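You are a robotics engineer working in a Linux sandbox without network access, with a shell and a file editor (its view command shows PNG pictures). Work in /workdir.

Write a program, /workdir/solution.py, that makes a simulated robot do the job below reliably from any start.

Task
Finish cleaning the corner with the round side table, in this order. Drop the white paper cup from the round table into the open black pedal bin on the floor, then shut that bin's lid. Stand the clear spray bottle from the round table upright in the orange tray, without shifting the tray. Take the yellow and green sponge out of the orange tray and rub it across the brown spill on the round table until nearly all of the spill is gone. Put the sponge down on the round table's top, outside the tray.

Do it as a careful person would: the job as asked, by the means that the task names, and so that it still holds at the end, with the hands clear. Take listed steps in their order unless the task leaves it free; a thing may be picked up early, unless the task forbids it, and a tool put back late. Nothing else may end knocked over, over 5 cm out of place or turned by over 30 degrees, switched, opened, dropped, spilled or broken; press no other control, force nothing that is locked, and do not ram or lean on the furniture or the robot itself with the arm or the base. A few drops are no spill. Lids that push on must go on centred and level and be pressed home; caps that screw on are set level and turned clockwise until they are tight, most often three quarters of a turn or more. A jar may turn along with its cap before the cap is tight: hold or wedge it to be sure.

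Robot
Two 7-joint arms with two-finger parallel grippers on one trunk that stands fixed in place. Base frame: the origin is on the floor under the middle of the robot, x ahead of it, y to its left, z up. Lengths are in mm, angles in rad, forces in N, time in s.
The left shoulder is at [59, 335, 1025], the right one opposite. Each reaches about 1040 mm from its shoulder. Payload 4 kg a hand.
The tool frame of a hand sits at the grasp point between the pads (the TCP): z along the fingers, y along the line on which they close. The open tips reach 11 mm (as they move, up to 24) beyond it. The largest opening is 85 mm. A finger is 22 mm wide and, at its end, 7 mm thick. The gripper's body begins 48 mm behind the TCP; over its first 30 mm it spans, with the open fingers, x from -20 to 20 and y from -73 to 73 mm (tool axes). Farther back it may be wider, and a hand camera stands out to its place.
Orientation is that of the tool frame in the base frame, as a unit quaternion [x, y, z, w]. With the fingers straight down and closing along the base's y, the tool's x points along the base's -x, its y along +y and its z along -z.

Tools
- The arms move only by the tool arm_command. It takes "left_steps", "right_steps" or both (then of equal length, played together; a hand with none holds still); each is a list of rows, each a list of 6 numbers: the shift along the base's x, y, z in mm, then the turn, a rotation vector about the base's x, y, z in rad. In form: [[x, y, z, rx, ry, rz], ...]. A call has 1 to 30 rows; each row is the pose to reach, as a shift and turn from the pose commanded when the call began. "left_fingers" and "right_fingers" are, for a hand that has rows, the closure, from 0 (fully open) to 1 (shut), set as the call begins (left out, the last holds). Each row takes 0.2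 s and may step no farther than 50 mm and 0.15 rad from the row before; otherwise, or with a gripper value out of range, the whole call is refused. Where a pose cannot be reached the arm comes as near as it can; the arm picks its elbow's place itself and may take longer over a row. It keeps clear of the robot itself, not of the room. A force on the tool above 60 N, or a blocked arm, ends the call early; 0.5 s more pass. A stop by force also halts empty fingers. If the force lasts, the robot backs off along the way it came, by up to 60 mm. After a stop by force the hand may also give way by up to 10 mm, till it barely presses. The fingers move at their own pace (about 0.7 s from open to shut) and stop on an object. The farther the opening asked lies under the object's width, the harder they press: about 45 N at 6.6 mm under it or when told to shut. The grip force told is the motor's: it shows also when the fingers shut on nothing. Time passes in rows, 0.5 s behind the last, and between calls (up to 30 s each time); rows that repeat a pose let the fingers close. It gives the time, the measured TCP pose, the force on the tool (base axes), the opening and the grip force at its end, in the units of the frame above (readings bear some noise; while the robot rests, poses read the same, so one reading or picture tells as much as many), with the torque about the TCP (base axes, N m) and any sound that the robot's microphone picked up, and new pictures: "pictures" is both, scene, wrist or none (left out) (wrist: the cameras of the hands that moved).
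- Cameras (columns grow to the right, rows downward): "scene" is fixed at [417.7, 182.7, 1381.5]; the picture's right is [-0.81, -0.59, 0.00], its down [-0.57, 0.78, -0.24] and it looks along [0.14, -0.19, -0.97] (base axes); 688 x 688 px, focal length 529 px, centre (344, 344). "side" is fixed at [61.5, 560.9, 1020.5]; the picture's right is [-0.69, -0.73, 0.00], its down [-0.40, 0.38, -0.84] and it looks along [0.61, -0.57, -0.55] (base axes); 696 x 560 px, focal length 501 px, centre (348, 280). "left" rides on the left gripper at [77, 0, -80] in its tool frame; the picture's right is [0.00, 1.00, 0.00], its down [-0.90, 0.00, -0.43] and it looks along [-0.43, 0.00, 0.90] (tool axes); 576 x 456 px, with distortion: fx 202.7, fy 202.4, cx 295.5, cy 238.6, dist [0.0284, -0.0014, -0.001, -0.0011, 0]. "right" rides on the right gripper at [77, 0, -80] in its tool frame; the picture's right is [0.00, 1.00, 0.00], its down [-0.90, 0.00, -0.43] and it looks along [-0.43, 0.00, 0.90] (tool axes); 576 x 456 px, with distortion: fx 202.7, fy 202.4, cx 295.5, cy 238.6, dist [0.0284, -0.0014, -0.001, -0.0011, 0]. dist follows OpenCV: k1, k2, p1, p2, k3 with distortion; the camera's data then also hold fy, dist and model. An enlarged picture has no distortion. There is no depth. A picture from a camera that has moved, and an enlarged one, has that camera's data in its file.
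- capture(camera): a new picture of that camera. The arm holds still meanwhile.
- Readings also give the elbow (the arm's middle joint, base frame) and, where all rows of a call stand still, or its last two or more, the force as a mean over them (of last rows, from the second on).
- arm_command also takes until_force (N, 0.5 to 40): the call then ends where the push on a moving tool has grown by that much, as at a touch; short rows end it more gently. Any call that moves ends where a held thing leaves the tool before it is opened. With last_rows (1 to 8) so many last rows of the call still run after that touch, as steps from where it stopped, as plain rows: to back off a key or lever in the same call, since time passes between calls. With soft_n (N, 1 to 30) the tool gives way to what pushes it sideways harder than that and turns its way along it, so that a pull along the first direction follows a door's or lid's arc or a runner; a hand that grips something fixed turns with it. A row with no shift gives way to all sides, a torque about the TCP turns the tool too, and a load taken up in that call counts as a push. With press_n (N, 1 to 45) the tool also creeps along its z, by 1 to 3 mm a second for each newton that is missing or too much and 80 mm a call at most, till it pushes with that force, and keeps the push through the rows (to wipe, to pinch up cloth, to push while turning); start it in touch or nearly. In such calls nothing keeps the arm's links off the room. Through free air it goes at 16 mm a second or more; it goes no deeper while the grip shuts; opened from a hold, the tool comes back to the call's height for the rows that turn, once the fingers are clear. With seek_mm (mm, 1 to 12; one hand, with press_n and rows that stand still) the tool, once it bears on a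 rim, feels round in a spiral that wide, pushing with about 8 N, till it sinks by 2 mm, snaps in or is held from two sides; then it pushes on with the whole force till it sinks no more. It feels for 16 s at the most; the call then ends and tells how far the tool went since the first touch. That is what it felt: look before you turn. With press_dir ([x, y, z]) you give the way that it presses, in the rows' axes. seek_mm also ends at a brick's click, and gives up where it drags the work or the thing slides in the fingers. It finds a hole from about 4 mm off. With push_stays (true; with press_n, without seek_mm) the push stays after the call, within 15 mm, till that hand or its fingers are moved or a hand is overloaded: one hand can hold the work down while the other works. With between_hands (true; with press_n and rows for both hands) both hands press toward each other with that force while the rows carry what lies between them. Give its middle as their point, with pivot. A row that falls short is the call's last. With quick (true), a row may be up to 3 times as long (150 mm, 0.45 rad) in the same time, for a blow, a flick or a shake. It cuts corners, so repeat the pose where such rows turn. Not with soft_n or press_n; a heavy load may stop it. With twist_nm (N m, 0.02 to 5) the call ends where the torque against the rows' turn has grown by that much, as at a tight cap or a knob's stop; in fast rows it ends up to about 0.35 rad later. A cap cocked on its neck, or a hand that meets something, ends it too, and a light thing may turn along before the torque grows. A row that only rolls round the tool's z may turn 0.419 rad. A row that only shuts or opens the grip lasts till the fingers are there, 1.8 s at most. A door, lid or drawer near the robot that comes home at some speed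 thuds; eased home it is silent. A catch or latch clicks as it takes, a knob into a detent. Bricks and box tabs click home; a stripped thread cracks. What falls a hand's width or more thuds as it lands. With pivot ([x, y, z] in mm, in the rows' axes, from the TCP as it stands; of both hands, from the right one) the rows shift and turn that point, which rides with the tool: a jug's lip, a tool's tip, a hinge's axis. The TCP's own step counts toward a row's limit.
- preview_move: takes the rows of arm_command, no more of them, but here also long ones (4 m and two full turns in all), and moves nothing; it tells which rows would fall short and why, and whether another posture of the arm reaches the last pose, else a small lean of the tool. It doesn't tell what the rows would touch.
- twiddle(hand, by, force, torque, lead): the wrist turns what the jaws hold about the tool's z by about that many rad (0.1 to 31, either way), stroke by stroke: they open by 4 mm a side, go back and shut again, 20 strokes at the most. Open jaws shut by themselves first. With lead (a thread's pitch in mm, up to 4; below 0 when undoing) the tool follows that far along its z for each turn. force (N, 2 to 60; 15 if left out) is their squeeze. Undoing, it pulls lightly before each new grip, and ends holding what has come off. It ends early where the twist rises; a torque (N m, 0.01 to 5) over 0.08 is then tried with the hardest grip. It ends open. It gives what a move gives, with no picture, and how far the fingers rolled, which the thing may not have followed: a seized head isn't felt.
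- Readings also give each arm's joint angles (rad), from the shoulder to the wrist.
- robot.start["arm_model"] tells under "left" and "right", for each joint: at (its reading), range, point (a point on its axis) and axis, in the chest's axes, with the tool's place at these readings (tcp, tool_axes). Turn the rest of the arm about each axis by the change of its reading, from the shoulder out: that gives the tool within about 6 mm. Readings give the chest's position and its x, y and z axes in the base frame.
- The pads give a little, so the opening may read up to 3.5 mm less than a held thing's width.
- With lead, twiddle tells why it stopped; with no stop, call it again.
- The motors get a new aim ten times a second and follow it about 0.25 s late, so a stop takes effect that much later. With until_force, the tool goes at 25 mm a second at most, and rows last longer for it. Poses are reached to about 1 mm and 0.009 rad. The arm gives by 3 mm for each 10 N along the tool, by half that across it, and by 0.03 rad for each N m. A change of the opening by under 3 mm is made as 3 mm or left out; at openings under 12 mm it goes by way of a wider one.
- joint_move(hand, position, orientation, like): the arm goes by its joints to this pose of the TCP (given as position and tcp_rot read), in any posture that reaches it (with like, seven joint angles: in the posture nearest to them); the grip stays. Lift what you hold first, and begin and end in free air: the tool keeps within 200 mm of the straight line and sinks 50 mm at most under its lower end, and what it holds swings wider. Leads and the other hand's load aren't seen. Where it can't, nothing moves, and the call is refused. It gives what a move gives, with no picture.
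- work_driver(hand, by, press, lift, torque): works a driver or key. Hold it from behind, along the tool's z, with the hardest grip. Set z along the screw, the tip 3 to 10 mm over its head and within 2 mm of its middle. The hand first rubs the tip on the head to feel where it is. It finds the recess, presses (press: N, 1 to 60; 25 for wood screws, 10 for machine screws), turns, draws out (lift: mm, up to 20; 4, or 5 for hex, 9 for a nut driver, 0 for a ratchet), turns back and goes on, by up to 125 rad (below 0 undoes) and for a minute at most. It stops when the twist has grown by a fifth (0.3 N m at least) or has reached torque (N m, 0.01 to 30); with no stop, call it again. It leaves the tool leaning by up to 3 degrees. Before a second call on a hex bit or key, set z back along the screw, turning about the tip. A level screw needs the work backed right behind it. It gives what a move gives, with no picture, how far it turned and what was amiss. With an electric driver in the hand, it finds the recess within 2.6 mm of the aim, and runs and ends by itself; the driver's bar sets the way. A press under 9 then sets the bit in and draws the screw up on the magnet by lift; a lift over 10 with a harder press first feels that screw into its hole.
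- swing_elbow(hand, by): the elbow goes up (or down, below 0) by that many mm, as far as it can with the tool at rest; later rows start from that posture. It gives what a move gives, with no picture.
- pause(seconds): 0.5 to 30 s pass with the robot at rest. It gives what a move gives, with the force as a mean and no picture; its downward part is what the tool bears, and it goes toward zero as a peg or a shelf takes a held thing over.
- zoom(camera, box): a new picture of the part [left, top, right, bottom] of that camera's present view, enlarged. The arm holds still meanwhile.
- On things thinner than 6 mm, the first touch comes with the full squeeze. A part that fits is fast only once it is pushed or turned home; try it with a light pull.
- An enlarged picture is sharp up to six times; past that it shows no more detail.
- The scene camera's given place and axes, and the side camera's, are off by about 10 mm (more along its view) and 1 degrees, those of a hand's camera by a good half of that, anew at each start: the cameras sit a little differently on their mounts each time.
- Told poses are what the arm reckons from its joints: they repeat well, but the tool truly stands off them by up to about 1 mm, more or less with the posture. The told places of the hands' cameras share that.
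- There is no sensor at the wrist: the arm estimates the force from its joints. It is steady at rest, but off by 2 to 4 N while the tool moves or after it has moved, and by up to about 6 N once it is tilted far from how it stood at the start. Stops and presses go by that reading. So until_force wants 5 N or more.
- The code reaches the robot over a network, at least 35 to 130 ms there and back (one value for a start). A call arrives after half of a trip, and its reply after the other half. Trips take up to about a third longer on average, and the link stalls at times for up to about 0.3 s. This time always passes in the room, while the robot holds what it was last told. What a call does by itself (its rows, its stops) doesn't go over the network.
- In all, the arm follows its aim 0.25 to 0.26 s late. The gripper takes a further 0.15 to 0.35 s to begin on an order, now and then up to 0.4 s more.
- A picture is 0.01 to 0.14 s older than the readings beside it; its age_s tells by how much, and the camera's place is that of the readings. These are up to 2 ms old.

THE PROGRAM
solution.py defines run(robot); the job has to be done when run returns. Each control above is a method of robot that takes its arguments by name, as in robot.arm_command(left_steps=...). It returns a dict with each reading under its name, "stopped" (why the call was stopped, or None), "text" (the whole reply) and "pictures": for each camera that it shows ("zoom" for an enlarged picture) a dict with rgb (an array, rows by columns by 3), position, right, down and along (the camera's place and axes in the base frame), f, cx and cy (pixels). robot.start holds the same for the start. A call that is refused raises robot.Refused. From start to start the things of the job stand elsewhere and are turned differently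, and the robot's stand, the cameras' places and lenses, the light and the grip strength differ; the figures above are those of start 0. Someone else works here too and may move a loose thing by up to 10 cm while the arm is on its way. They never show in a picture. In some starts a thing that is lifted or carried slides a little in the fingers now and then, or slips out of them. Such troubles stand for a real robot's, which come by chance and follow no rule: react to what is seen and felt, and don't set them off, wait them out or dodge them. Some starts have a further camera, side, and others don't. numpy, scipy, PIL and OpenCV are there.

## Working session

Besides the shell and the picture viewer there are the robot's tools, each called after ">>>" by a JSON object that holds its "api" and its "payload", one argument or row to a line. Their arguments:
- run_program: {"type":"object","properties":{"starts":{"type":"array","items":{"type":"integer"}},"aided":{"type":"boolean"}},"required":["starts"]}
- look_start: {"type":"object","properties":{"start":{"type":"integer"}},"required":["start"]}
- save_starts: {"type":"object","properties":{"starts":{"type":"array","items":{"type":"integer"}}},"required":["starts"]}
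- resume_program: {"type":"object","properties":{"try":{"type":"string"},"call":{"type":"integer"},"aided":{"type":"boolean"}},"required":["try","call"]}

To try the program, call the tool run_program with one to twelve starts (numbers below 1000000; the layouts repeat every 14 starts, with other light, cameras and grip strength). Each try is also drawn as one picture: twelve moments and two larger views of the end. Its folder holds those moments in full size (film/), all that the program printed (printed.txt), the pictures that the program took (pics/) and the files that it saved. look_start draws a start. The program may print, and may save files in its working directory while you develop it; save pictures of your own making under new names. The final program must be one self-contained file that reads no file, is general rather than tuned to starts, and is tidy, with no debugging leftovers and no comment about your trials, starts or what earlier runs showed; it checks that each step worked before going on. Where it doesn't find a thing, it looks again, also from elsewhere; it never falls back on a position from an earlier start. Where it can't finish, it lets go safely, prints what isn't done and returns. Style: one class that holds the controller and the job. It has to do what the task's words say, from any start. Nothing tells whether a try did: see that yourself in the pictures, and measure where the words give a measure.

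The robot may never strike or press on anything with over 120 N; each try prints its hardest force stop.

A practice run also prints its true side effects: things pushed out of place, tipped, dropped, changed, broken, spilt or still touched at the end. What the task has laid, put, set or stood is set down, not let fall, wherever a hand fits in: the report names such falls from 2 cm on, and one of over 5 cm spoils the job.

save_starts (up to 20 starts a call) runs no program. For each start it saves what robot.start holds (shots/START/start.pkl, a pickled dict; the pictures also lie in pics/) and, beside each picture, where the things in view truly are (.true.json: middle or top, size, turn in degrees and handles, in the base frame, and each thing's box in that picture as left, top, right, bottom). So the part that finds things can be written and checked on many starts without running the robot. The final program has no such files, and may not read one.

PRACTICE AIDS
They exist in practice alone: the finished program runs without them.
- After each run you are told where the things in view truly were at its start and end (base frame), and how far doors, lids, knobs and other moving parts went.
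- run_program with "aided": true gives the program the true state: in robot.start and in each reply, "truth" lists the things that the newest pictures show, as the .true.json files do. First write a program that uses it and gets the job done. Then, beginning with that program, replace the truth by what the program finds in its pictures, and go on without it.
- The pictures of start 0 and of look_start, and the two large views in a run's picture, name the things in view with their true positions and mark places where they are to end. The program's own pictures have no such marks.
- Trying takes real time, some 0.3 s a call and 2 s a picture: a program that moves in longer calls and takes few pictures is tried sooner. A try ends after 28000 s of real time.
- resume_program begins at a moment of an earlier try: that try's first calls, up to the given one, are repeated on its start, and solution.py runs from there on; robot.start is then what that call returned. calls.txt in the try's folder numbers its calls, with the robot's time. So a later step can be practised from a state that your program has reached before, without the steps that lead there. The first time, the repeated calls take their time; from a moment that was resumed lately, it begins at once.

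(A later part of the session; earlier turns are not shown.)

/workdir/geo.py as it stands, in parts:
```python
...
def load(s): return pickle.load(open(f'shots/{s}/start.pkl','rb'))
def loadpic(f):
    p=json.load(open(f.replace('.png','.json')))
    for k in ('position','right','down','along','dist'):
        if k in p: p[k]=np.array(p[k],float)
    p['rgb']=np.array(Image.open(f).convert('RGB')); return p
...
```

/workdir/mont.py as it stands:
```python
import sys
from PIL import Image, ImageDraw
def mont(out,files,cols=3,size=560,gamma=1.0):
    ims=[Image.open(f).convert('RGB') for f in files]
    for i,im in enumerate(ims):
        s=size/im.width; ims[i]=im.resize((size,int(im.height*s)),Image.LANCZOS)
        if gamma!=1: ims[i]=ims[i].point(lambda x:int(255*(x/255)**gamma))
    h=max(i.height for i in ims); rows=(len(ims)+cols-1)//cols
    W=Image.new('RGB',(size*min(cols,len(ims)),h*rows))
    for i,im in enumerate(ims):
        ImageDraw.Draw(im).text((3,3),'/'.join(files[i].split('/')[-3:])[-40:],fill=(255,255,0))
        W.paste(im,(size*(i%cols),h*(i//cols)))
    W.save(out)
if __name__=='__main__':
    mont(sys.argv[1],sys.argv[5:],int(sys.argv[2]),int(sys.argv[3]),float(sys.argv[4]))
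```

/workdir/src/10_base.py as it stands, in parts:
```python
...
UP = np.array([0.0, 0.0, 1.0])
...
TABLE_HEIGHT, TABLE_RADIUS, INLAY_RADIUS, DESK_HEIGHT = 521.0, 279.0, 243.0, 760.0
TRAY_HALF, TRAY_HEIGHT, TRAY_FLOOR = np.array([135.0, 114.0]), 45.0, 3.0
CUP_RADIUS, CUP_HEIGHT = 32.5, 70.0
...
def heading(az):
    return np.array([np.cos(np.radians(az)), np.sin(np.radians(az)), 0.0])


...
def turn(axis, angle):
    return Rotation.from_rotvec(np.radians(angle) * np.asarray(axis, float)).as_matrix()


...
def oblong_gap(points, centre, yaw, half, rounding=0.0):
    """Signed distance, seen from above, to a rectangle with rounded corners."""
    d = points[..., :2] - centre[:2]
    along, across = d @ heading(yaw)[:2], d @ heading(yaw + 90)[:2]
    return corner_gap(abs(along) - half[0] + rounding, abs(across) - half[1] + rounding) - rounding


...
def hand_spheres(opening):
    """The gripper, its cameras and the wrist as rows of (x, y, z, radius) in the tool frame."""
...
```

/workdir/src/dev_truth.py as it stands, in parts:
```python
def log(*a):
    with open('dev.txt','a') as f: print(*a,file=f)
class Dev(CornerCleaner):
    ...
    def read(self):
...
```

>>> {"api": "run_program", "payload": {
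  "starts": [22,24,17,27],
  "aided": true
}}

```text
start 22: the program ran to its end; ended at 122 s after 130 calls; force stops 0; side effects: none; picture: runs/012_start22/film.png
truly, at the start (base frame, mm): used paper cup middle [619.0, -90.0, 556.0], turned -32.0 degrees; inner pail middle [571.0, 260.0, 173.0], turned -42.0 degrees; floor bin lid middle [688.0, 390.0, 427.0], turned to 98.0 degrees (shut 0.0, open 98.0); spray bottle middle [707.0, -297.0, 593.0], turned -45.0 degrees; orange tray top [835.0, 0.0, 524.0], turned -57.0 degrees; sponge middle [802.0, 50.0, 540.0]; round side table top [710.0, -185.0, 521.0], turned -45.0 degrees; clear spray bottle trigger middle [689.0, -278.0, 672.0], turned to -0.0 degrees (shut 0.0, open 20.0); spray head middle [701.0, -291.0, 618.0], turned -45.0 degrees
truly, at the end (base frame, mm): used paper cup middle [628.0, -82.0, 556.0], turned -26.0 degrees; inner pail middle [571.0, 260.0, 173.0], turned -42.0 degrees; floor bin lid middle [688.0, 390.0, 427.0], turned to 98.0 degrees (shut 0.0, open 98.0); spray bottle middle [707.0, -297.0, 593.0], turned -45.0 degrees; orange tray top [835.0, 0.0, 524.0], turned -57.0 degrees; sponge middle [802.0, 50.0, 540.0]; round side table top [710.0, -185.0, 521.0], turned -45.0 degrees; clear spray bottle trigger middle [689.0, -278.0, 672.0], turned to -0.0 degrees (shut 0.0, open 20.0); spray head middle [701.0, -291.0, 618.0], turned -45.0 degrees; plastic tray middle [835.0, 0.0, 543.0], turned -57.0 degrees; round side table middle [848.0, -132.0, 261.0], turned -45.0 degrees
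truly, parts that move: floor bin lid turns from 0 (shut) to 98 (open) degrees: 98 at the start, 98 to 98 on the way, 98 at the end; clear spray bottle trigger turns from 0 (shut) to 20 (open) degrees: -0 at the start, -0 to -0 on the way, -0 at the end; floor bin pail handle turns from 0 (shut) to 180 (open) degrees: -0 at the start, -0 to -0 on the way, -0 at the end
20 32 [62] 62/0.1! 62/1.0 62/1.5 62/1.2 62/0.8 62/0.6 62/0.9 62/1.0 62/1.2 62/0.6 slid [2 1 2] tilt 1
20 32 [60] 60/14.1 61/1.6! 60/1.1 60/0.8 60/0.2 60/0.4 60/1.1 60/1.2 60/0.7 60/0.9 slid [ 0  0 -1] tilt 0
20 32 [58] 60/2.9! 59/0.8! 59/0.9 59/1.2 59/1.3 59/1.1 59/1.4 59/0.8 59/1.3 59/1.2 slid [2 1 2] tilt 2
12 32 [58] 57/4.3 56/3.1 56/3.2 56/2.4 56/2.9 56/2.8 56/2.4 56/2.4 56/2.1 56/2.7 slid [ 0  1 -1] tilt 0
30 60 [54] 55/1.8! 54/1.0 54/1.6 54/1.7 54/0.9 54/1.0 54/1.3 54/1.3 54/1.9 54/1.4 slid [2 0 2] tilt 0
30 60 [51] 61/0.0! 50/22.0 52/3.6 52/3.4 52/3.6 52/2.6 52/2.9 52/3.2 52/3.2 52/3.2 slid [ 4  1 -9] tilt 0
20 32 [64, 60, 56] 64/0.1 60/0.0! 56/1.9 56/1.5 56/1.8 56/1.9 56/1.7 56/1.8 56/2.0 56/1.5 56/2.0 56/1.7 slid [0 0 1] tilt 1

start 24: the program ran to its end; ended at 124 s after 130 calls; force stops 0; side effects: none; picture: runs/012_start24/film.png
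truly, at the start (base frame, mm): used paper cup middle [550.0, -115.0, 556.0], turned -143.0 degrees; inner pail middle [501.0, 260.0, 173.0], turned -42.0 degrees; floor bin lid middle [617.0, 390.0, 427.0], turned to 98.0 degrees (shut 0.0, open 98.0); spray bottle middle [636.0, -297.0, 593.0], turned -45.0 degrees; orange tray top [764.0, -1.0, 524.0], turned -57.0 degrees; sponge middle [732.0, 50.0, 540.0]; round side table top [639.0, -185.0, 521.0], turned -45.0 degrees; clear spray bottle trigger middle [618.0, -278.0, 672.0], turned to -0.0 degrees (shut 0.0, open 20.0); spray head middle [630.0, -291.0, 618.0], turned -45.0 degrees; plastic tray middle [764.0, -1.0, 543.0], turned -57.0 degrees; round side table middle [777.0, -132.0, 261.0], turned -45.0 degrees
truly, at the end (base frame, mm): used paper cup middle [554.0, -114.0, 556.0], turned -152.0 degrees; inner pail middle [501.0, 260.0, 173.0], turned -42.0 degrees; floor bin lid middle [617.0, 390.0, 427.0], turned to 98.0 degrees (shut 0.0, open 98.0); spray bottle middle [636.0, -297.0, 593.0], turned -45.0 degrees; orange tray top [764.0, -1.0, 524.0], turned -57.0 degrees; sponge middle [732.0, 50.0, 540.0]; round side table top [639.0, -185.0, 521.0], turned -45.0 degrees; clear spray bottle trigger middle [618.0, -278.0, 672.0], turned to -0.0 degrees (shut 0.0, open 20.0); spray head middle [630.0, -291.0, 618.0], turned -45.0 degrees; plastic tray middle [764.0, -1.0, 543.0], turned -57.0 degrees; round side table middle [777.0, -132.0, 261.0], turned -45.0 degrees
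truly, parts that move: floor bin lid turns from 0 (shut) to 98 (open) degrees: 98 at the start, 98 to 98 on the way, 98 at the end; clear spray bottle trigger turns from 0 (shut) to 20 (open) degrees: -0 at the start, -0 to -0 on the way, -0 at the end; floor bin pail handle turns from 0 (shut) to 180 (open) degrees: -0 at the start, -0 to -0 on the way, -0 at the end
20 32 [62] 62/0.1! 62/0.9 62/1.2 62/1.0 62/1.0 62/0.4 62/1.1 62/0.6 62/1.1 62/0.7 slid [ 1  0 -1] tilt 0
20 32 [60] 59/2.4 59/1.6 59/1.0 59/1.5 59/1.2 59/1.3 59/1.3 59/2.1 59/1.6 59/1.8 slid [0 0 0] tilt 0
20 32 [58] 56/4.2 56/3.9 56/3.4 56/3.1 56/3.2 56/2.9 56/3.1 56/2.4 56/3.2 56/2.5 slid [ 0  0 -1] tilt 1
12 32 [58] 57/3.9 57/3.1 57/2.6 57/2.0 57/2.5 57/2.7 57/2.5 57/2.4 57/2.5 57/2.1 slid [ 0  0 -1] tilt 0
30 60 [54] 55/3.0! 54/1.4 54/1.5 54/1.4 54/1.5 54/1.2 54/1.3 54/1.3 54/0.9! 54/1.3 slid [3 1 2] tilt 1
30 60 [51] 52/1.6! 52/1.2 52/1.3 52/1.1 52/1.1 52/1.2 52/1.2 52/0.9 52/1.4 52/0.9 slid [2 1 1] tilt 0
20 32 [64, 60, 56] 64/0.0 60/0.5 56/6.1! 57/1.0! 57/0.9 57/0.5 57/0.9 57/0.3 57/0.6 57/0.9 57/0.5 57/0.8 slid [2 1 1] tilt 0

start 17: the program ran to its end; ended at 127 s after 130 calls; force stops 0; side effects: none; picture: runs/012_start17/film.png
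truly, at the start (base frame, mm): used paper cup middle [625.0, -78.0, 556.0], turned -8.0 degrees; inner pail middle [571.0, 260.0, 173.0], turned -42.0 degrees; floor bin lid middle [688.0, 390.0, 427.0], turned to 98.0 degrees (shut 0.0, open 98.0); spray bottle middle [707.0, -297.0, 593.0], turned -45.0 degrees; orange tray top [835.0, 0.0, 524.0], turned -57.0 degrees; sponge middle [802.0, 50.0, 540.0]; round side table top [710.0, -185.0, 521.0], turned -45.0 degrees; clear spray bottle trigger middle [689.0, -278.0, 672.0], turned to -0.0 degrees (shut 0.0, open 20.0); spray head middle [701.0, -291.0, 618.0], turned -45.0 degrees
truly, at the end (base frame, mm): used paper cup middle [627.0, -75.0, 556.0], turned -16.0 degrees; inner pail middle [571.0, 260.0, 173.0], turned -42.0 degrees; floor bin lid middle [688.0, 390.0, 427.0], turned to 98.0 degrees (shut 0.0, open 98.0); spray bottle middle [707.0, -297.0, 593.0], turned -45.0 degrees; orange tray top [835.0, 0.0, 524.0], turned -57.0 degrees; sponge middle [802.0, 50.0, 540.0]; round side table top [710.0, -185.0, 521.0], turned -45.0 degrees; spray head middle [701.0, -291.0, 618.0], turned -45.0 degrees; plastic tray middle [835.0, 0.0, 543.0], turned -57.0 degrees; round side table middle [848.0, -132.0, 261.0], turned -45.0 degrees
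truly, parts that move: floor bin lid turns from 0 (shut) to 98 (open) degrees: 98 at the start, 98 to 98 on the way, 98 at the end; clear spray bottle trigger turns from 0 (shut) to 20 (open) degrees: -0 at the start, -0 to -0 on the way, -0 at the end; floor bin pail handle turns from 0 (shut) to 180 (open) degrees: -0 at the start, -0 to -0 on the way, -0 at the end
20 32 [62] 62/0.1 62/0.3 62/0.4 62/0.8 62/0.3 62/0.1 62/0.2 62/0.0 62/0.6 62/1.3 slid [0 1 0] tilt 0
20 32 [60] 60/0.9 60/0.5 60/0.3 60/0.6 60/0.2 60/0.4 60/0.7 60/0.3 60/0.6 60/1.3 slid [0 0 0] tilt 0
20 32 [58] 57/1.0 58/1.4 58/1.3 58/1.2 58/1.3 58/1.2 58/0.9 58/1.5 58/0.7 58/1.3 slid [1 1 1] tilt 0
12 32 [58] 56/3.0 56/1.8 56/1.7 56/2.2 56/1.8 56/2.2 56/2.3 56/1.7 56/1.8 56/1.8 slid [2 1 0] tilt 0
30 60 [54] 54/1.5 54/0.9 54/0.7 54/1.3 54/1.1 54/1.3 54/1.1 54/1.3 54/1.1 54/0.5 slid [0 0 0] tilt 0
30 60 [51] 50/4.9 50/2.9 50/2.9 50/3.3 50/3.1 50/3.3 50/2.9 50/3.6 50/2.9 50/3.3 slid [2 1 0] tilt 0
20 32 [64, 60, 56] 64/0.1 60/0.8 60/8.5! 56/1.6 56/1.2 56/1.7 56/1.4 56/1.1 56/1.3 57/1.3 56/1.0 56/0.9 slid [2 0 5] tilt 1

start 27: the program ran to its end; ended at 117 s after 130 calls; force stops 0; side effects: none; picture: runs/012_start27/film.png
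truly, at the start (base frame, mm): used paper cup middle [618.0, -61.0, 556.0], turned -130.0 degrees; inner pail middle [571.0, 260.0, 173.0], turned -42.0 degrees; floor bin lid middle [688.0, 390.0, 427.0], turned to 98.0 degrees (shut 0.0, open 98.0); spray bottle middle [707.0, -297.0, 593.0], turned -45.0 degrees; orange tray top [835.0, -1.0, 524.0], turned -57.0 degrees; sponge middle [802.0, 50.0, 540.0]; round side table top [710.0, -185.0, 521.0], turned -45.0 degrees; clear spray bottle trigger middle [688.0, -278.0, 672.0], turned to -0.0 degrees (shut 0.0, open 20.0); spray head middle [701.0, -291.0, 618.0], turned -45.0 degrees; plastic tray middle [835.0, -1.0, 543.0], turned -57.0 degrees
truly, at the end (base frame, mm): used paper cup middle [662.0, -21.0, 556.0], turned -123.0 degrees; inner pail middle [571.0, 260.0, 173.0], turned -42.0 degrees; floor bin lid middle [688.0, 390.0, 427.0], turned to 98.0 degrees (shut 0.0, open 98.0); spray bottle middle [707.0, -297.0, 593.0], turned -45.0 degrees; orange tray top [835.0, -1.0, 524.0], turned -57.0 degrees; sponge middle [802.0, 50.0, 540.0]; round side table top [710.0, -185.0, 521.0], turned -45.0 degrees; plastic tray middle [835.0, -1.0, 543.0], turned -57.0 degrees; clear spray bottle trigger middle [688.0, -278.0, 672.0], turned to -0.0 degrees (shut 0.0, open 20.0); spray head middle [701.0, -291.0, 618.0], turned -45.0 degrees; round side table middle [848.0, -132.0, 261.0], turned -45.0 degrees; floor bin pail handle middle [534.0, 219.0, 291.0], turned to -0.0 degrees (shut 0.0, open 180.0)
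truly, parts that move: floor bin lid turns from 0 (shut) to 98 (open) degrees: 98 at the start, 98 to 98 on the way, 98 at the end; clear spray bottle trigger turns from 0 (shut) to 20 (open) degrees: -0 at the start, -0 to -0 on the way, -0 at the end; floor bin pail handle turns from 0 (shut) to 180 (open) degrees: -0 at the start, -0 to -0 on the way, -0 at the end
20 32 [62] 62/0.0 62/0.1 62/0.0 62/0.0 62/0.1 62/0.2 62/0.0 62/0.1 62/0.1 62/0.1 slid [ 50  41 -12] tilt 0
20 32 [60] 60/0.3 60/0.6 60/0.6 60/0.3 60/0.9 60/0.3 60/1.0 60/0.4 60/0.4 60/0.9 slid [-5 -1 -2] tilt 6
20 32 [58] 59/1.7 59/0.4 58/0.6 59/0.8 59/0.8 58/0.7 59/0.3 58/0.3 58/0.2 58/0.8 slid [-1  0  0] tilt 0
12 32 [58] 59/1.0 59/0.7 59/0.8 59/1.0 59/0.4 59/0.4 59/0.2 59/0.6 59/0.5 59/0.4 slid [0 0 0] tilt 0
30 60 [54] 55/1.3 55/1.2! 55/0.8 55/1.0 55/1.1 55/0.6 55/1.0 55/1.0 55/1.0 55/0.8 slid [0 0 0] tilt 0
30 60 [51] 52/2.5 52/2.0 52/2.1 52/2.2 52/1.5 52/1.4 52/1.9 52/2.5 52/2.5 52/2.2 slid [0 0 0] tilt 0
20 32 [64, 60, 56] 64/0.2 60/0.2 56/2.3 56/1.6 56/1.4 56/1.9 56/1.7 56/1.8 56/0.8 56/1.3 56/1.1 56/1.2 slid [-1  0 -1] tilt 0
```

```bash
cd /workdir
head -12 runs/012_start27/dev.txt | sed 's/\[[-0-9., ]*\] F/F/' | cut -c1-150; grep MOVED runs/009_start27/dev.txt | head -3; ls runs/012_start27/film; python3 mont.py v/a.png 4 450 0.8 $(ls runs/012_start27/film/*.png | head -3) $(ls runs/012_start27/pics/*right.png | sed -n 2p)
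```

```text
r 2.6 10 wake/<module>/_run_code [ 369 -400  840] F [-0.3, -0.8, -1.5] w 85.2 0.0 
r 14.3 13 travel/travel/<module> [582 -74 630] F [-0.5, 1.1, 0.8] w 85.2 0.1 
r 15.8 5 <module>/_run_code/_run_module_as_main [619 -62 571] F [1.1, 0.8, -0.3] w 85.2 0.0 
r 17.0 1 grip/<module>/_run_code [619 -61 571] F [0.1, 0.6, -0.4] w 62.4 0.0 
   MOVED used paper cup [618.0, -61.0, 556.0] [669.0, -20.0, 556.0] -120.0 0 
r 24.8 1 <module>/_run_code/_run_module_as_main [618 -60 571] F [2.2, -0.1, -0.1] w 62.4 0.1 
r 26.0 1 grip/<module>/_run_code [618 -60 571] F [2.0, -0.1, -0.1] w 85.2 0.1 
r 27.2 3 <module>/_run_code/_run_module_as_main [583 -74 630] F [2.2, 1.3, -1.1] w 85.2 0.0 
r 28.3 2 travel/travel/<module> [634 -32 630] F [2.0, -1.4, -0.9] w 85.2 0.0 
r 29.9 5 <module>/_run_code/_run_module_as_main [670 -21 572] F [1.7, 0.0, -1.5] w 85.2 0.0 
r 31.1 1 grip/<module>/_run_code [670 -21 572] F [0.8, 1.7, -1.0] w 60.4 0.3 
   MOVED used paper cup [669.0, -20.0, 556.0] [665.0, -21.0, 567.0] -121.0 6 
   MOVED used paper cup [618.0, -61.0, 556.0] [574.0, 217.0, 79.0] -165.0 83
   MOVED spray bottle [707.0, -297.0, 593.0] [835.0, -88.0, 621.0] -23.0 0
   MOVED spray bottle [835.0, -88.0, 621.0] [835.0, -89.0, 596.0] -23.0 0
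00_0s.png
01_17s.png
02_28s.png
03_39s.png
04_49s.png
05_60s.png
06_66s.png
07_76s.png
08_87s.png
09_98s.png
10_109s.png
11_117s.png
```

View /workdir/v/a.png

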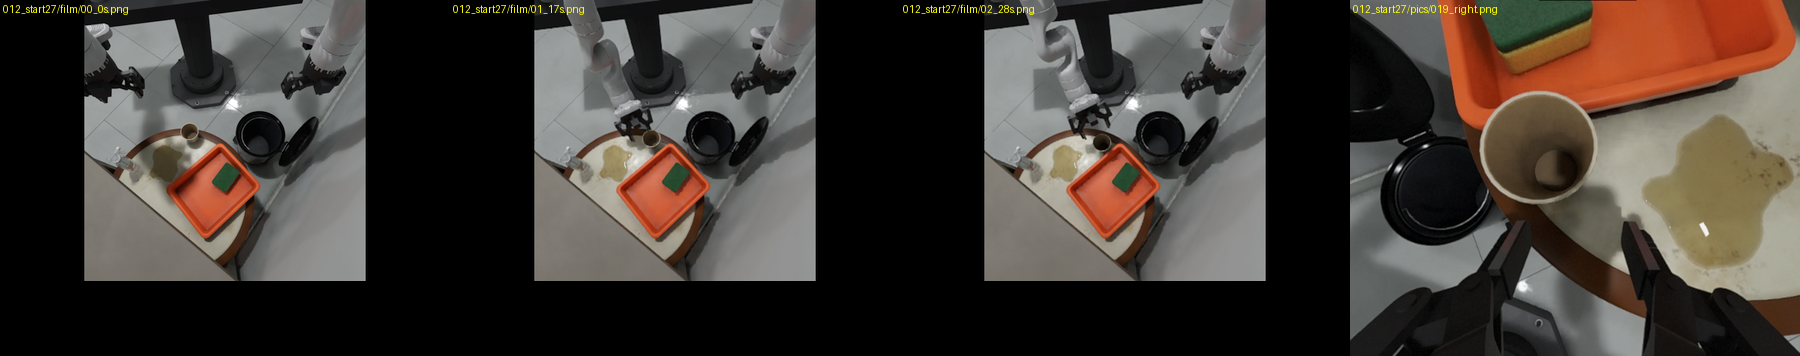

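```bash
cd /workdir
python3 - <<'E'
import pickle,numpy as np,collections
C=collections.Counter()
for s in range(40):
    d=pickle.load(open(f'shots/{s}/start.pkl','rb'))
    for k,p in d['pictures'].items(): C[k,p.get('model'),p['rgb'].shape]+=1
    if s<12: print(s,[(k,p['f'],p['cx'],np.round(p.get('dist',0),3).tolist()) for k,p in d['pictures'].items() if k in('scene','right')])
print(C)
E
ls runs/010_start14/pics/*.png | xargs -n1 basename | tr '\n' ' '; cat runs/010_start14/pics/*zoom.json | head -c 600; python3 mont.py v/a.png 4 470 1.0 $(for s in $(seq 14 25); do ls runs/010_start$s/pics/*zoom*.png | sed -n 1p; done)
```

```text
0 [('scene', 529.0, 344.0, 0), ('right', 202.7, 295.5, [0.028, -0.001, -0.001, -0.001, 0.0])]
1 [('scene', 526.1, 344.0, 0), ('right', 202.7, 295.5, [0.028, -0.001, -0.001, -0.001, 0.0])]
2 [('scene', 663.4, 344.0, 0), ('right', 202.7, 295.5, [0.028, -0.001, -0.001, -0.001, 0.0])]
3 [('scene', 553.1, 344.0, 0), ('right', 202.7, 295.5, [0.028, -0.001, -0.001, -0.001, 0.0])]
4 [('scene', 518.4, 344.0, 0), ('right', 202.7, 295.5, [0.028, -0.001, -0.001, -0.001, 0.0])]
5 [('scene', 523.5, 344.0, 0), ('right', 202.7, 295.5, [0.028, -0.001, -0.001, -0.001, 0.0])]
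6 [('scene', 543.5, 344.0, 0), ('right', 202.7, 295.5, [0.028, -0.001, -0.001, -0.001, 0.0])]
7 [('scene', 524.7, 344.0, 0), ('right', 202.7, 295.5, [0.028, -0.001, -0.001, -0.001, 0.0])]
8 [('scene', 554.5, 344.0, 0), ('right', 202.7, 295.5, [0.028, -0.001, -0.001, -0.001, 0.0])]
9 [('scene', 546.9, 344.0, 0), ('right', 202.7, 295.5, [0.028, -0.001, -0.001, -0.001, 0.0])]
10 [('scene', 542.9, 344.0, 0), ('right', 202.7, 295.5, [0.028, -0.001, -0.001, -0.001, 0.0])]
11 [('scene', 522.0, 344.0, 0), ('right', 202.7, 295.5, [0.028, -0.001, -0.001, -0.001, 0.0])]
Counter({('scene', None, (688, 688, 3)): 40, ('right', 'radial', (456, 576, 3)): 40, ('left', 'radial', (456, 576, 3)): 40, ('side', None, (560, 696, 3)): 40})
000_left.png 000_right.png 000_scene.png 000_side.png 007_scene.png 008_zoom.png 011_left.png 015_left.png 021_right.png 024_right.png 029_zoom.png 033_right.png 035_right.png 038_right.png 040_right.png 047_right.png 050_right.png 054_scene.png 058_left.png 076_scene.png 077_zoom.png 080_right.png 083_right.png 085_right.png 087_right.png 093_right.png 098_right.png 101_zoom.png 103_zoom.png 106_left.png 108_left.png 111_left.png 113_left.png 124_left.png 130_right.png 132_right.png 135_right.png 137_right.png 162_zoom.png 163_right.png 170_right.png 173_zoom.png 174_scene.png {"position": [857.7, 23.9, 1361.9], "right": [0.1196, 0.9928, 0.0], "down": [0.9529, -0.1148, -0.2807], "along": [-0.2787, 0.0336, -0.9598], "f": 832.0, "cx": 544.1, "cy": 143.9, "age_s": 0.105}{"position": [857.7, 23.9, 1361.9], "right": [0.1196, 0.9928, 0.0], "down": [0.9529, -0.1148, -0.2807], "along": [-0.2787, 0.0336, -0.9598], "f": 832.0, "cx": 544.1, "cy": 143.9, "age_s": 0.095}{"position": [857.7, 23.9, 1361.9], "right": [0.1196, 0.9928, 0.0], "down": [0.9529, -0.1148, -0.2807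], "along": [-0.2787, 0.0336, -0.9598], "f": 832.0, "cx": 544.1, "cy": 143.9, "age_s": 0.082}{"position": [857.
```

View /workdir/v/a.png

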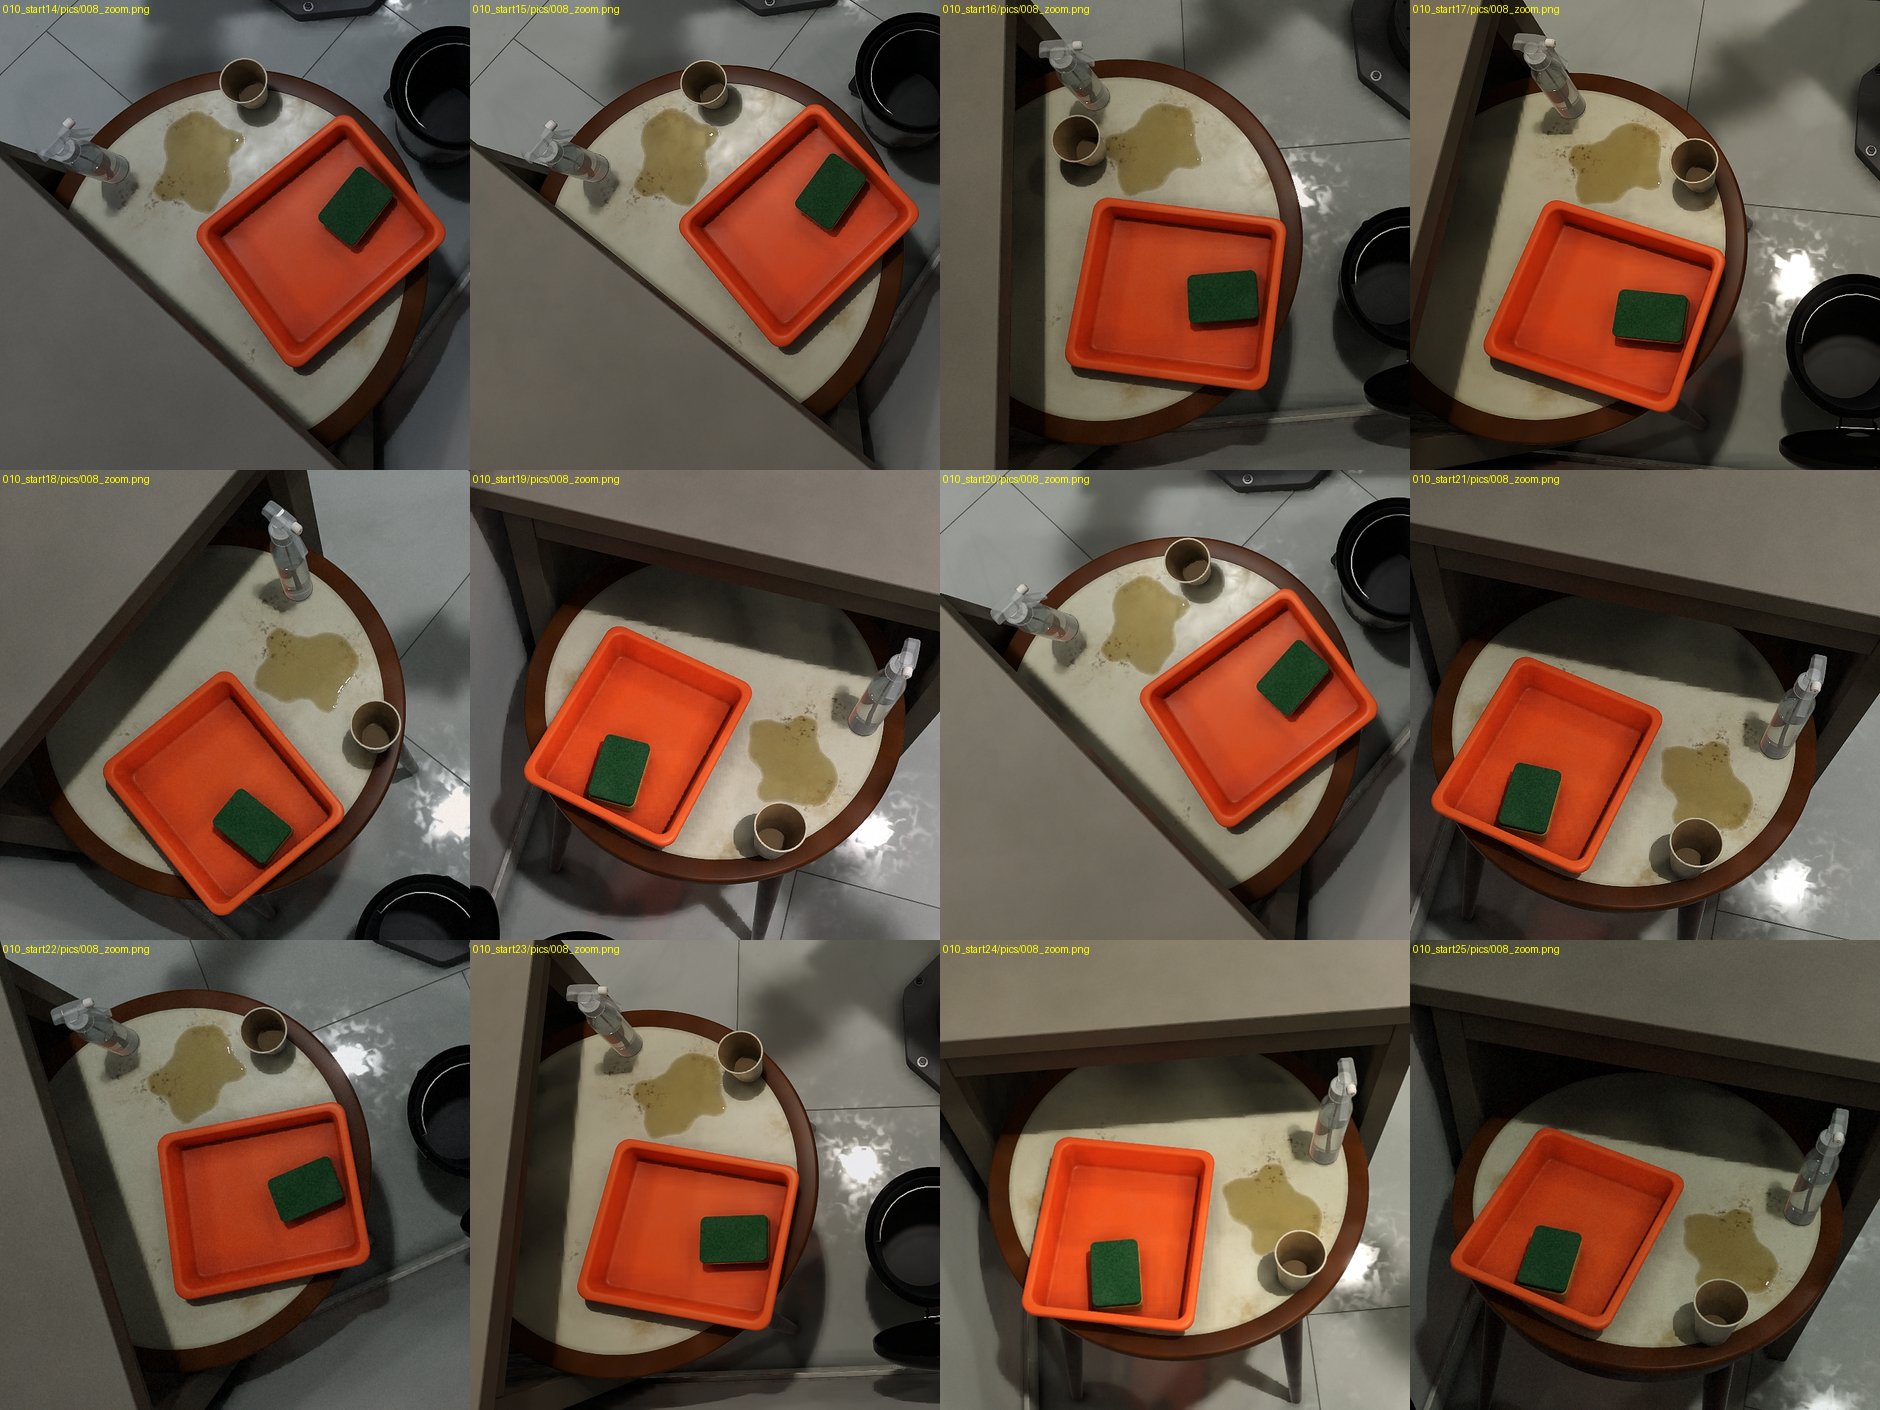

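```bash
cd /workdir && cat > src/15_see.py <<'E'


# ---------------------------------------------------------------- pictures

def make_view(picture, camera):
    """A picture without lens distortion, with its pinhole model and a mask of its usable pixels."""
    rgb = np.asarray(picture["rgb"], np.uint8)
    free = np.ones(rgb.shape[:2], np.uint8)
    f, centre = picture["f"], np.array([picture["cx"], picture["cy"]]) - 0.5
    if "dist" in picture:
        lens, pinhole = (np.array([[f, 0, centre[0]], [0, fy, centre[1]], [0, 0, 1]]) for fy in (picture["fy"], f))
        rgb, free = (cv2.undistort(image, lens, np.array(picture["dist"]), None, pinhole) for image in (rgb, free))
    free = cv2.erode(free, np.ones((5, 5), np.uint8), borderValue=0)
    return {"camera": camera, "f": f, "centre": centre, "origin": np.array(picture["position"], float),
            "axes": np.array([picture["right"], picture["down"], picture["along"]], float).T,
            "rgb": cv2.GaussianBlur(rgb.astype(np.float32), (0, 0), 0.7), "free": free, "fields": {}}


def remounted(view, mount):
    """The view with its camera shifted (mm) and turned (degrees) along its own axes."""
    return dict(view, origin=view["origin"] + view["axes"] @ mount[:3], axes=view["axes"] @ turn(mount[3:], 1))


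def project(view, points):
    local = (points - view["origin"]) @ view["axes"]
    return view["centre"] + view["f"] * local[..., :2] / np.maximum(local[..., 2:], 1.0)


def on_level(view, pixels, z):
    """Where the rays through the pixels meet a level plane."""
    rays = np.c_[(pixels - view["centre"]) / view["f"], np.ones(len(pixels))] @ view["axes"].T
    return view["origin"] + rays * (z - view["origin"][2]) / np.minimum(rays[:, 2:], -1e-3)


def sample(image, pixels):
    """The image's values at an array of pixel positions; 0 outside of it."""
    flat = pixels.reshape(-1, 2).astype(np.float32)
    grid = np.pad(flat, ((0, -len(flat) % 512), (0, 0))).reshape(-1, 512, 2)
    values = cv2.remap(image.astype(np.float32, copy=False), grid, None, cv2.INTER_LINEAR)
    return values.reshape(-1, *image.shape[2:])[:len(flat)].reshape(pixels.shape[:-1] + image.shape[2:])


def blank_out(view, spheres):
    """Take what the spheres hide out of the view's usable pixels."""
    rows, columns = np.mgrid[0:view["free"].shape[0]:4, 0:view["free"].shape[1]:4]
    rays = np.dstack([(columns - view["centre"][0]) / view["f"], (rows - view["centre"][1]) / view["f"], np.ones(rows.shape)])
    rays /= np.linalg.norm(rays, axis=-1, keepdims=True)
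    local = (spheres[:, :3] - view["origin"]) @ view["axes"]
    grazing = np.sqrt(np.maximum((local ** 2).sum(axis=1) - spheres[:, 3] ** 2, 0))
    hidden = ((rays @ local.T > grazing) & (grazing > 0)).any(axis=-1).astype(np.uint8)
    hidden = cv2.resize(cv2.dilate(hidden, np.ones((3, 3), np.uint8)), view["free"].shape[::-1])
    view["free"] = view["free"] * (1 - hidden)


def outline(view, mask):
    """Usable pixels on the border of the largest patch of a mask."""
    mask = cv2.morphologyEx(mask.astype(np.uint8), cv2.MORPH_OPEN, np.ones((3, 3), np.uint8))
    doubled = cv2.resize(mask, None, fx=2, fy=2, interpolation=cv2.INTER_NEAREST)
    contours = cv2.findContours(doubled, cv2.RETR_EXTERNAL, cv2.CHAIN_APPROX_NONE)[0]
    if not contours:
        return np.zeros((0, 2))
    pixels = max(contours, key=cv2.contourArea)[:, 0] / 2 - 0.25
    pixels = pixels[::len(pixels) // 300 + 1]
    return pixels[sample(view["free"], pixels) > 0.9]


def tray_outline(view):
    red, green, blue = view["rgb"].transpose(2, 0, 1)
    glow = np.where(red > 1.6 * blue, red - 1.3 * green, 0)
    return outline(view, glow > max(0.45 * np.percentile(glow, 99.3), 18))


def tray_misfit(view, pixels, centre, yaw):
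    """How far outside of the tray's silhouette each pixel lies, in mm."""
    return np.min([oblong_gap(on_level(view, pixels, centre[2] + h), centre, yaw, TRAY_HALF - inset, rounding)
                   for h, inset, rounding in TRAY_SLICES], axis=0)


def inlay_outline(view, table):
    """Pixels where the table's pale inlay meets its brown border."""
    radii = INLAY_RADIUS + np.arange(-28.0, 29.0)
    spokes = np.array([heading(az) for az in range(0, 360, 2)])
    pixels = project(view, table + spokes[:, None] * radii[:, None])
    rgb = sample(view["rgb"], pixels) + 8
    fall = np.log(rgb[:, :-4, 1:].sum(-1) / rgb[:, 4:, 1:].sum(-1))
    rows, at = np.arange(len(spokes)), np.clip(fall.argmax(axis=1) + 2, 6, len(radii) - 7)
    inner, outer = rgb[rows, at - 6], rgb[rows, at + 6]
    good = (outer[:, 0] / outer[:, 2] > 1.3 * inner[:, 0] / inner[:, 2]) & (inner[:, 0] < 1.25 * inner[:, 1])
    good &= (outer[:, 0] < 0.8 * inner[:, 0]) & (sample(view["free"], pixels[rows, at]) > 0.9)
    step = rgb[..., 1][rows[:, None], at[:, None] + np.arange(-5, 6)]
    middle = at - 5.5 + np.clip((step - step[:, -1:]) / np.maximum(step[:, :1] - step[:, -1:], 1), 0, 1).sum(axis=1)
    return project(view, table + spokes * (radii[0] + middle)[:, None])[good]
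E
cat > data.py <<'E'
import json,glob,numpy as np
from geo import loadpic
def frames(run):
    L=[json.loads(l) for l in open(f'runs/{run}/log.jsonl')]
    P=[f for f in sorted(glob.glob(f'runs/{run}/pics/*.png')) if '/000_' not in f]
    assert len(L)==len(P),(run,len(L),len(P))
    for l,f in zip(L,P): l['file']=f
    return L
def code(*files):
    g={}; exec(''.join(open('src/'+f).read() for f in files),g); return g
RUNS=[f'010_start{s}' for s in range(14,26)]
E
cat >> src/10_base.py <<'E'
E
sed -i 's/^CUP_RADIUS, CUP_HEIGHT = .*/TRAY_SLICES = [(44.0, 0.0, 20.0), (38.0, 0.0, 20.0), (2.0, 20.0, 15.0)]      # height, inset, corner radius\n&/' src/10_base.py
cat > tcal.py <<'E'
from data import *
import cv2,pickle
globals().update(code('10_base.py','15_see.py'))
def view_of(l):
    v=make_view(loadpic(l['file']),l['cam'])
    if l['cam']!='scene':
        h=l['cam']; p=np.array(l['state'][h+'_position']); A=Rotation.from_quat(l['state'][h+'_tcp_rot']).as_matrix(); S=hand_spheres(l['state'][h+'_grip_width'])
        blank_out(v,np.c_[S[:,:3]@A.T+p,S[:,3]+2])
    return v
if __name__=='__main__':
    D=[]; ims=[]
    for run in RUNS:
        F=frames(run); T=F[0]['T']; tray=(np.array(T['orange tray']['top'])-3*UP,T['orange tray']['yaw']); table=np.array(T['spot']['top'])+[138,53,0]
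        for l in F[1:6]:
            v=view_of(l); a,b=tray_outline(v),inlay_outline(v,table); D.append((run,v,a,b,tray,table))
            if run[-2:] in('14','24','25'):
                im=(v['rgb']*(0.5+0.5*v['free'][...,None])).astype(np.uint8)
                for p in a: cv2.circle(im,tuple(np.round(p).astype(int)),1,(0,255,255),-1)
                for p in b: cv2.circle(im,tuple(np.round(p).astype(int)),1,(0,0,255),-1)
                ims.append(cv2.resize(im,(400,400 if l['cam']=='scene' else 317)))
    ims=[np.pad(i,((0,400-len(i)),(0,0),(0,0))) for i in ims]
    cv2.imwrite('v/a.png',np.vstack([np.hstack(ims[k:k+5]) for k in (0,5,10)])[...,::-1])
    pickle.dump([(r,{k:v[k] for k in('camera','f','centre','origin','axes')},a,b,t,tb) for r,v,a,b,t,tb in D],open('/tmp/cal.pkl','wb'))
E
python3 tcal.py
```

```text
(no output)
```

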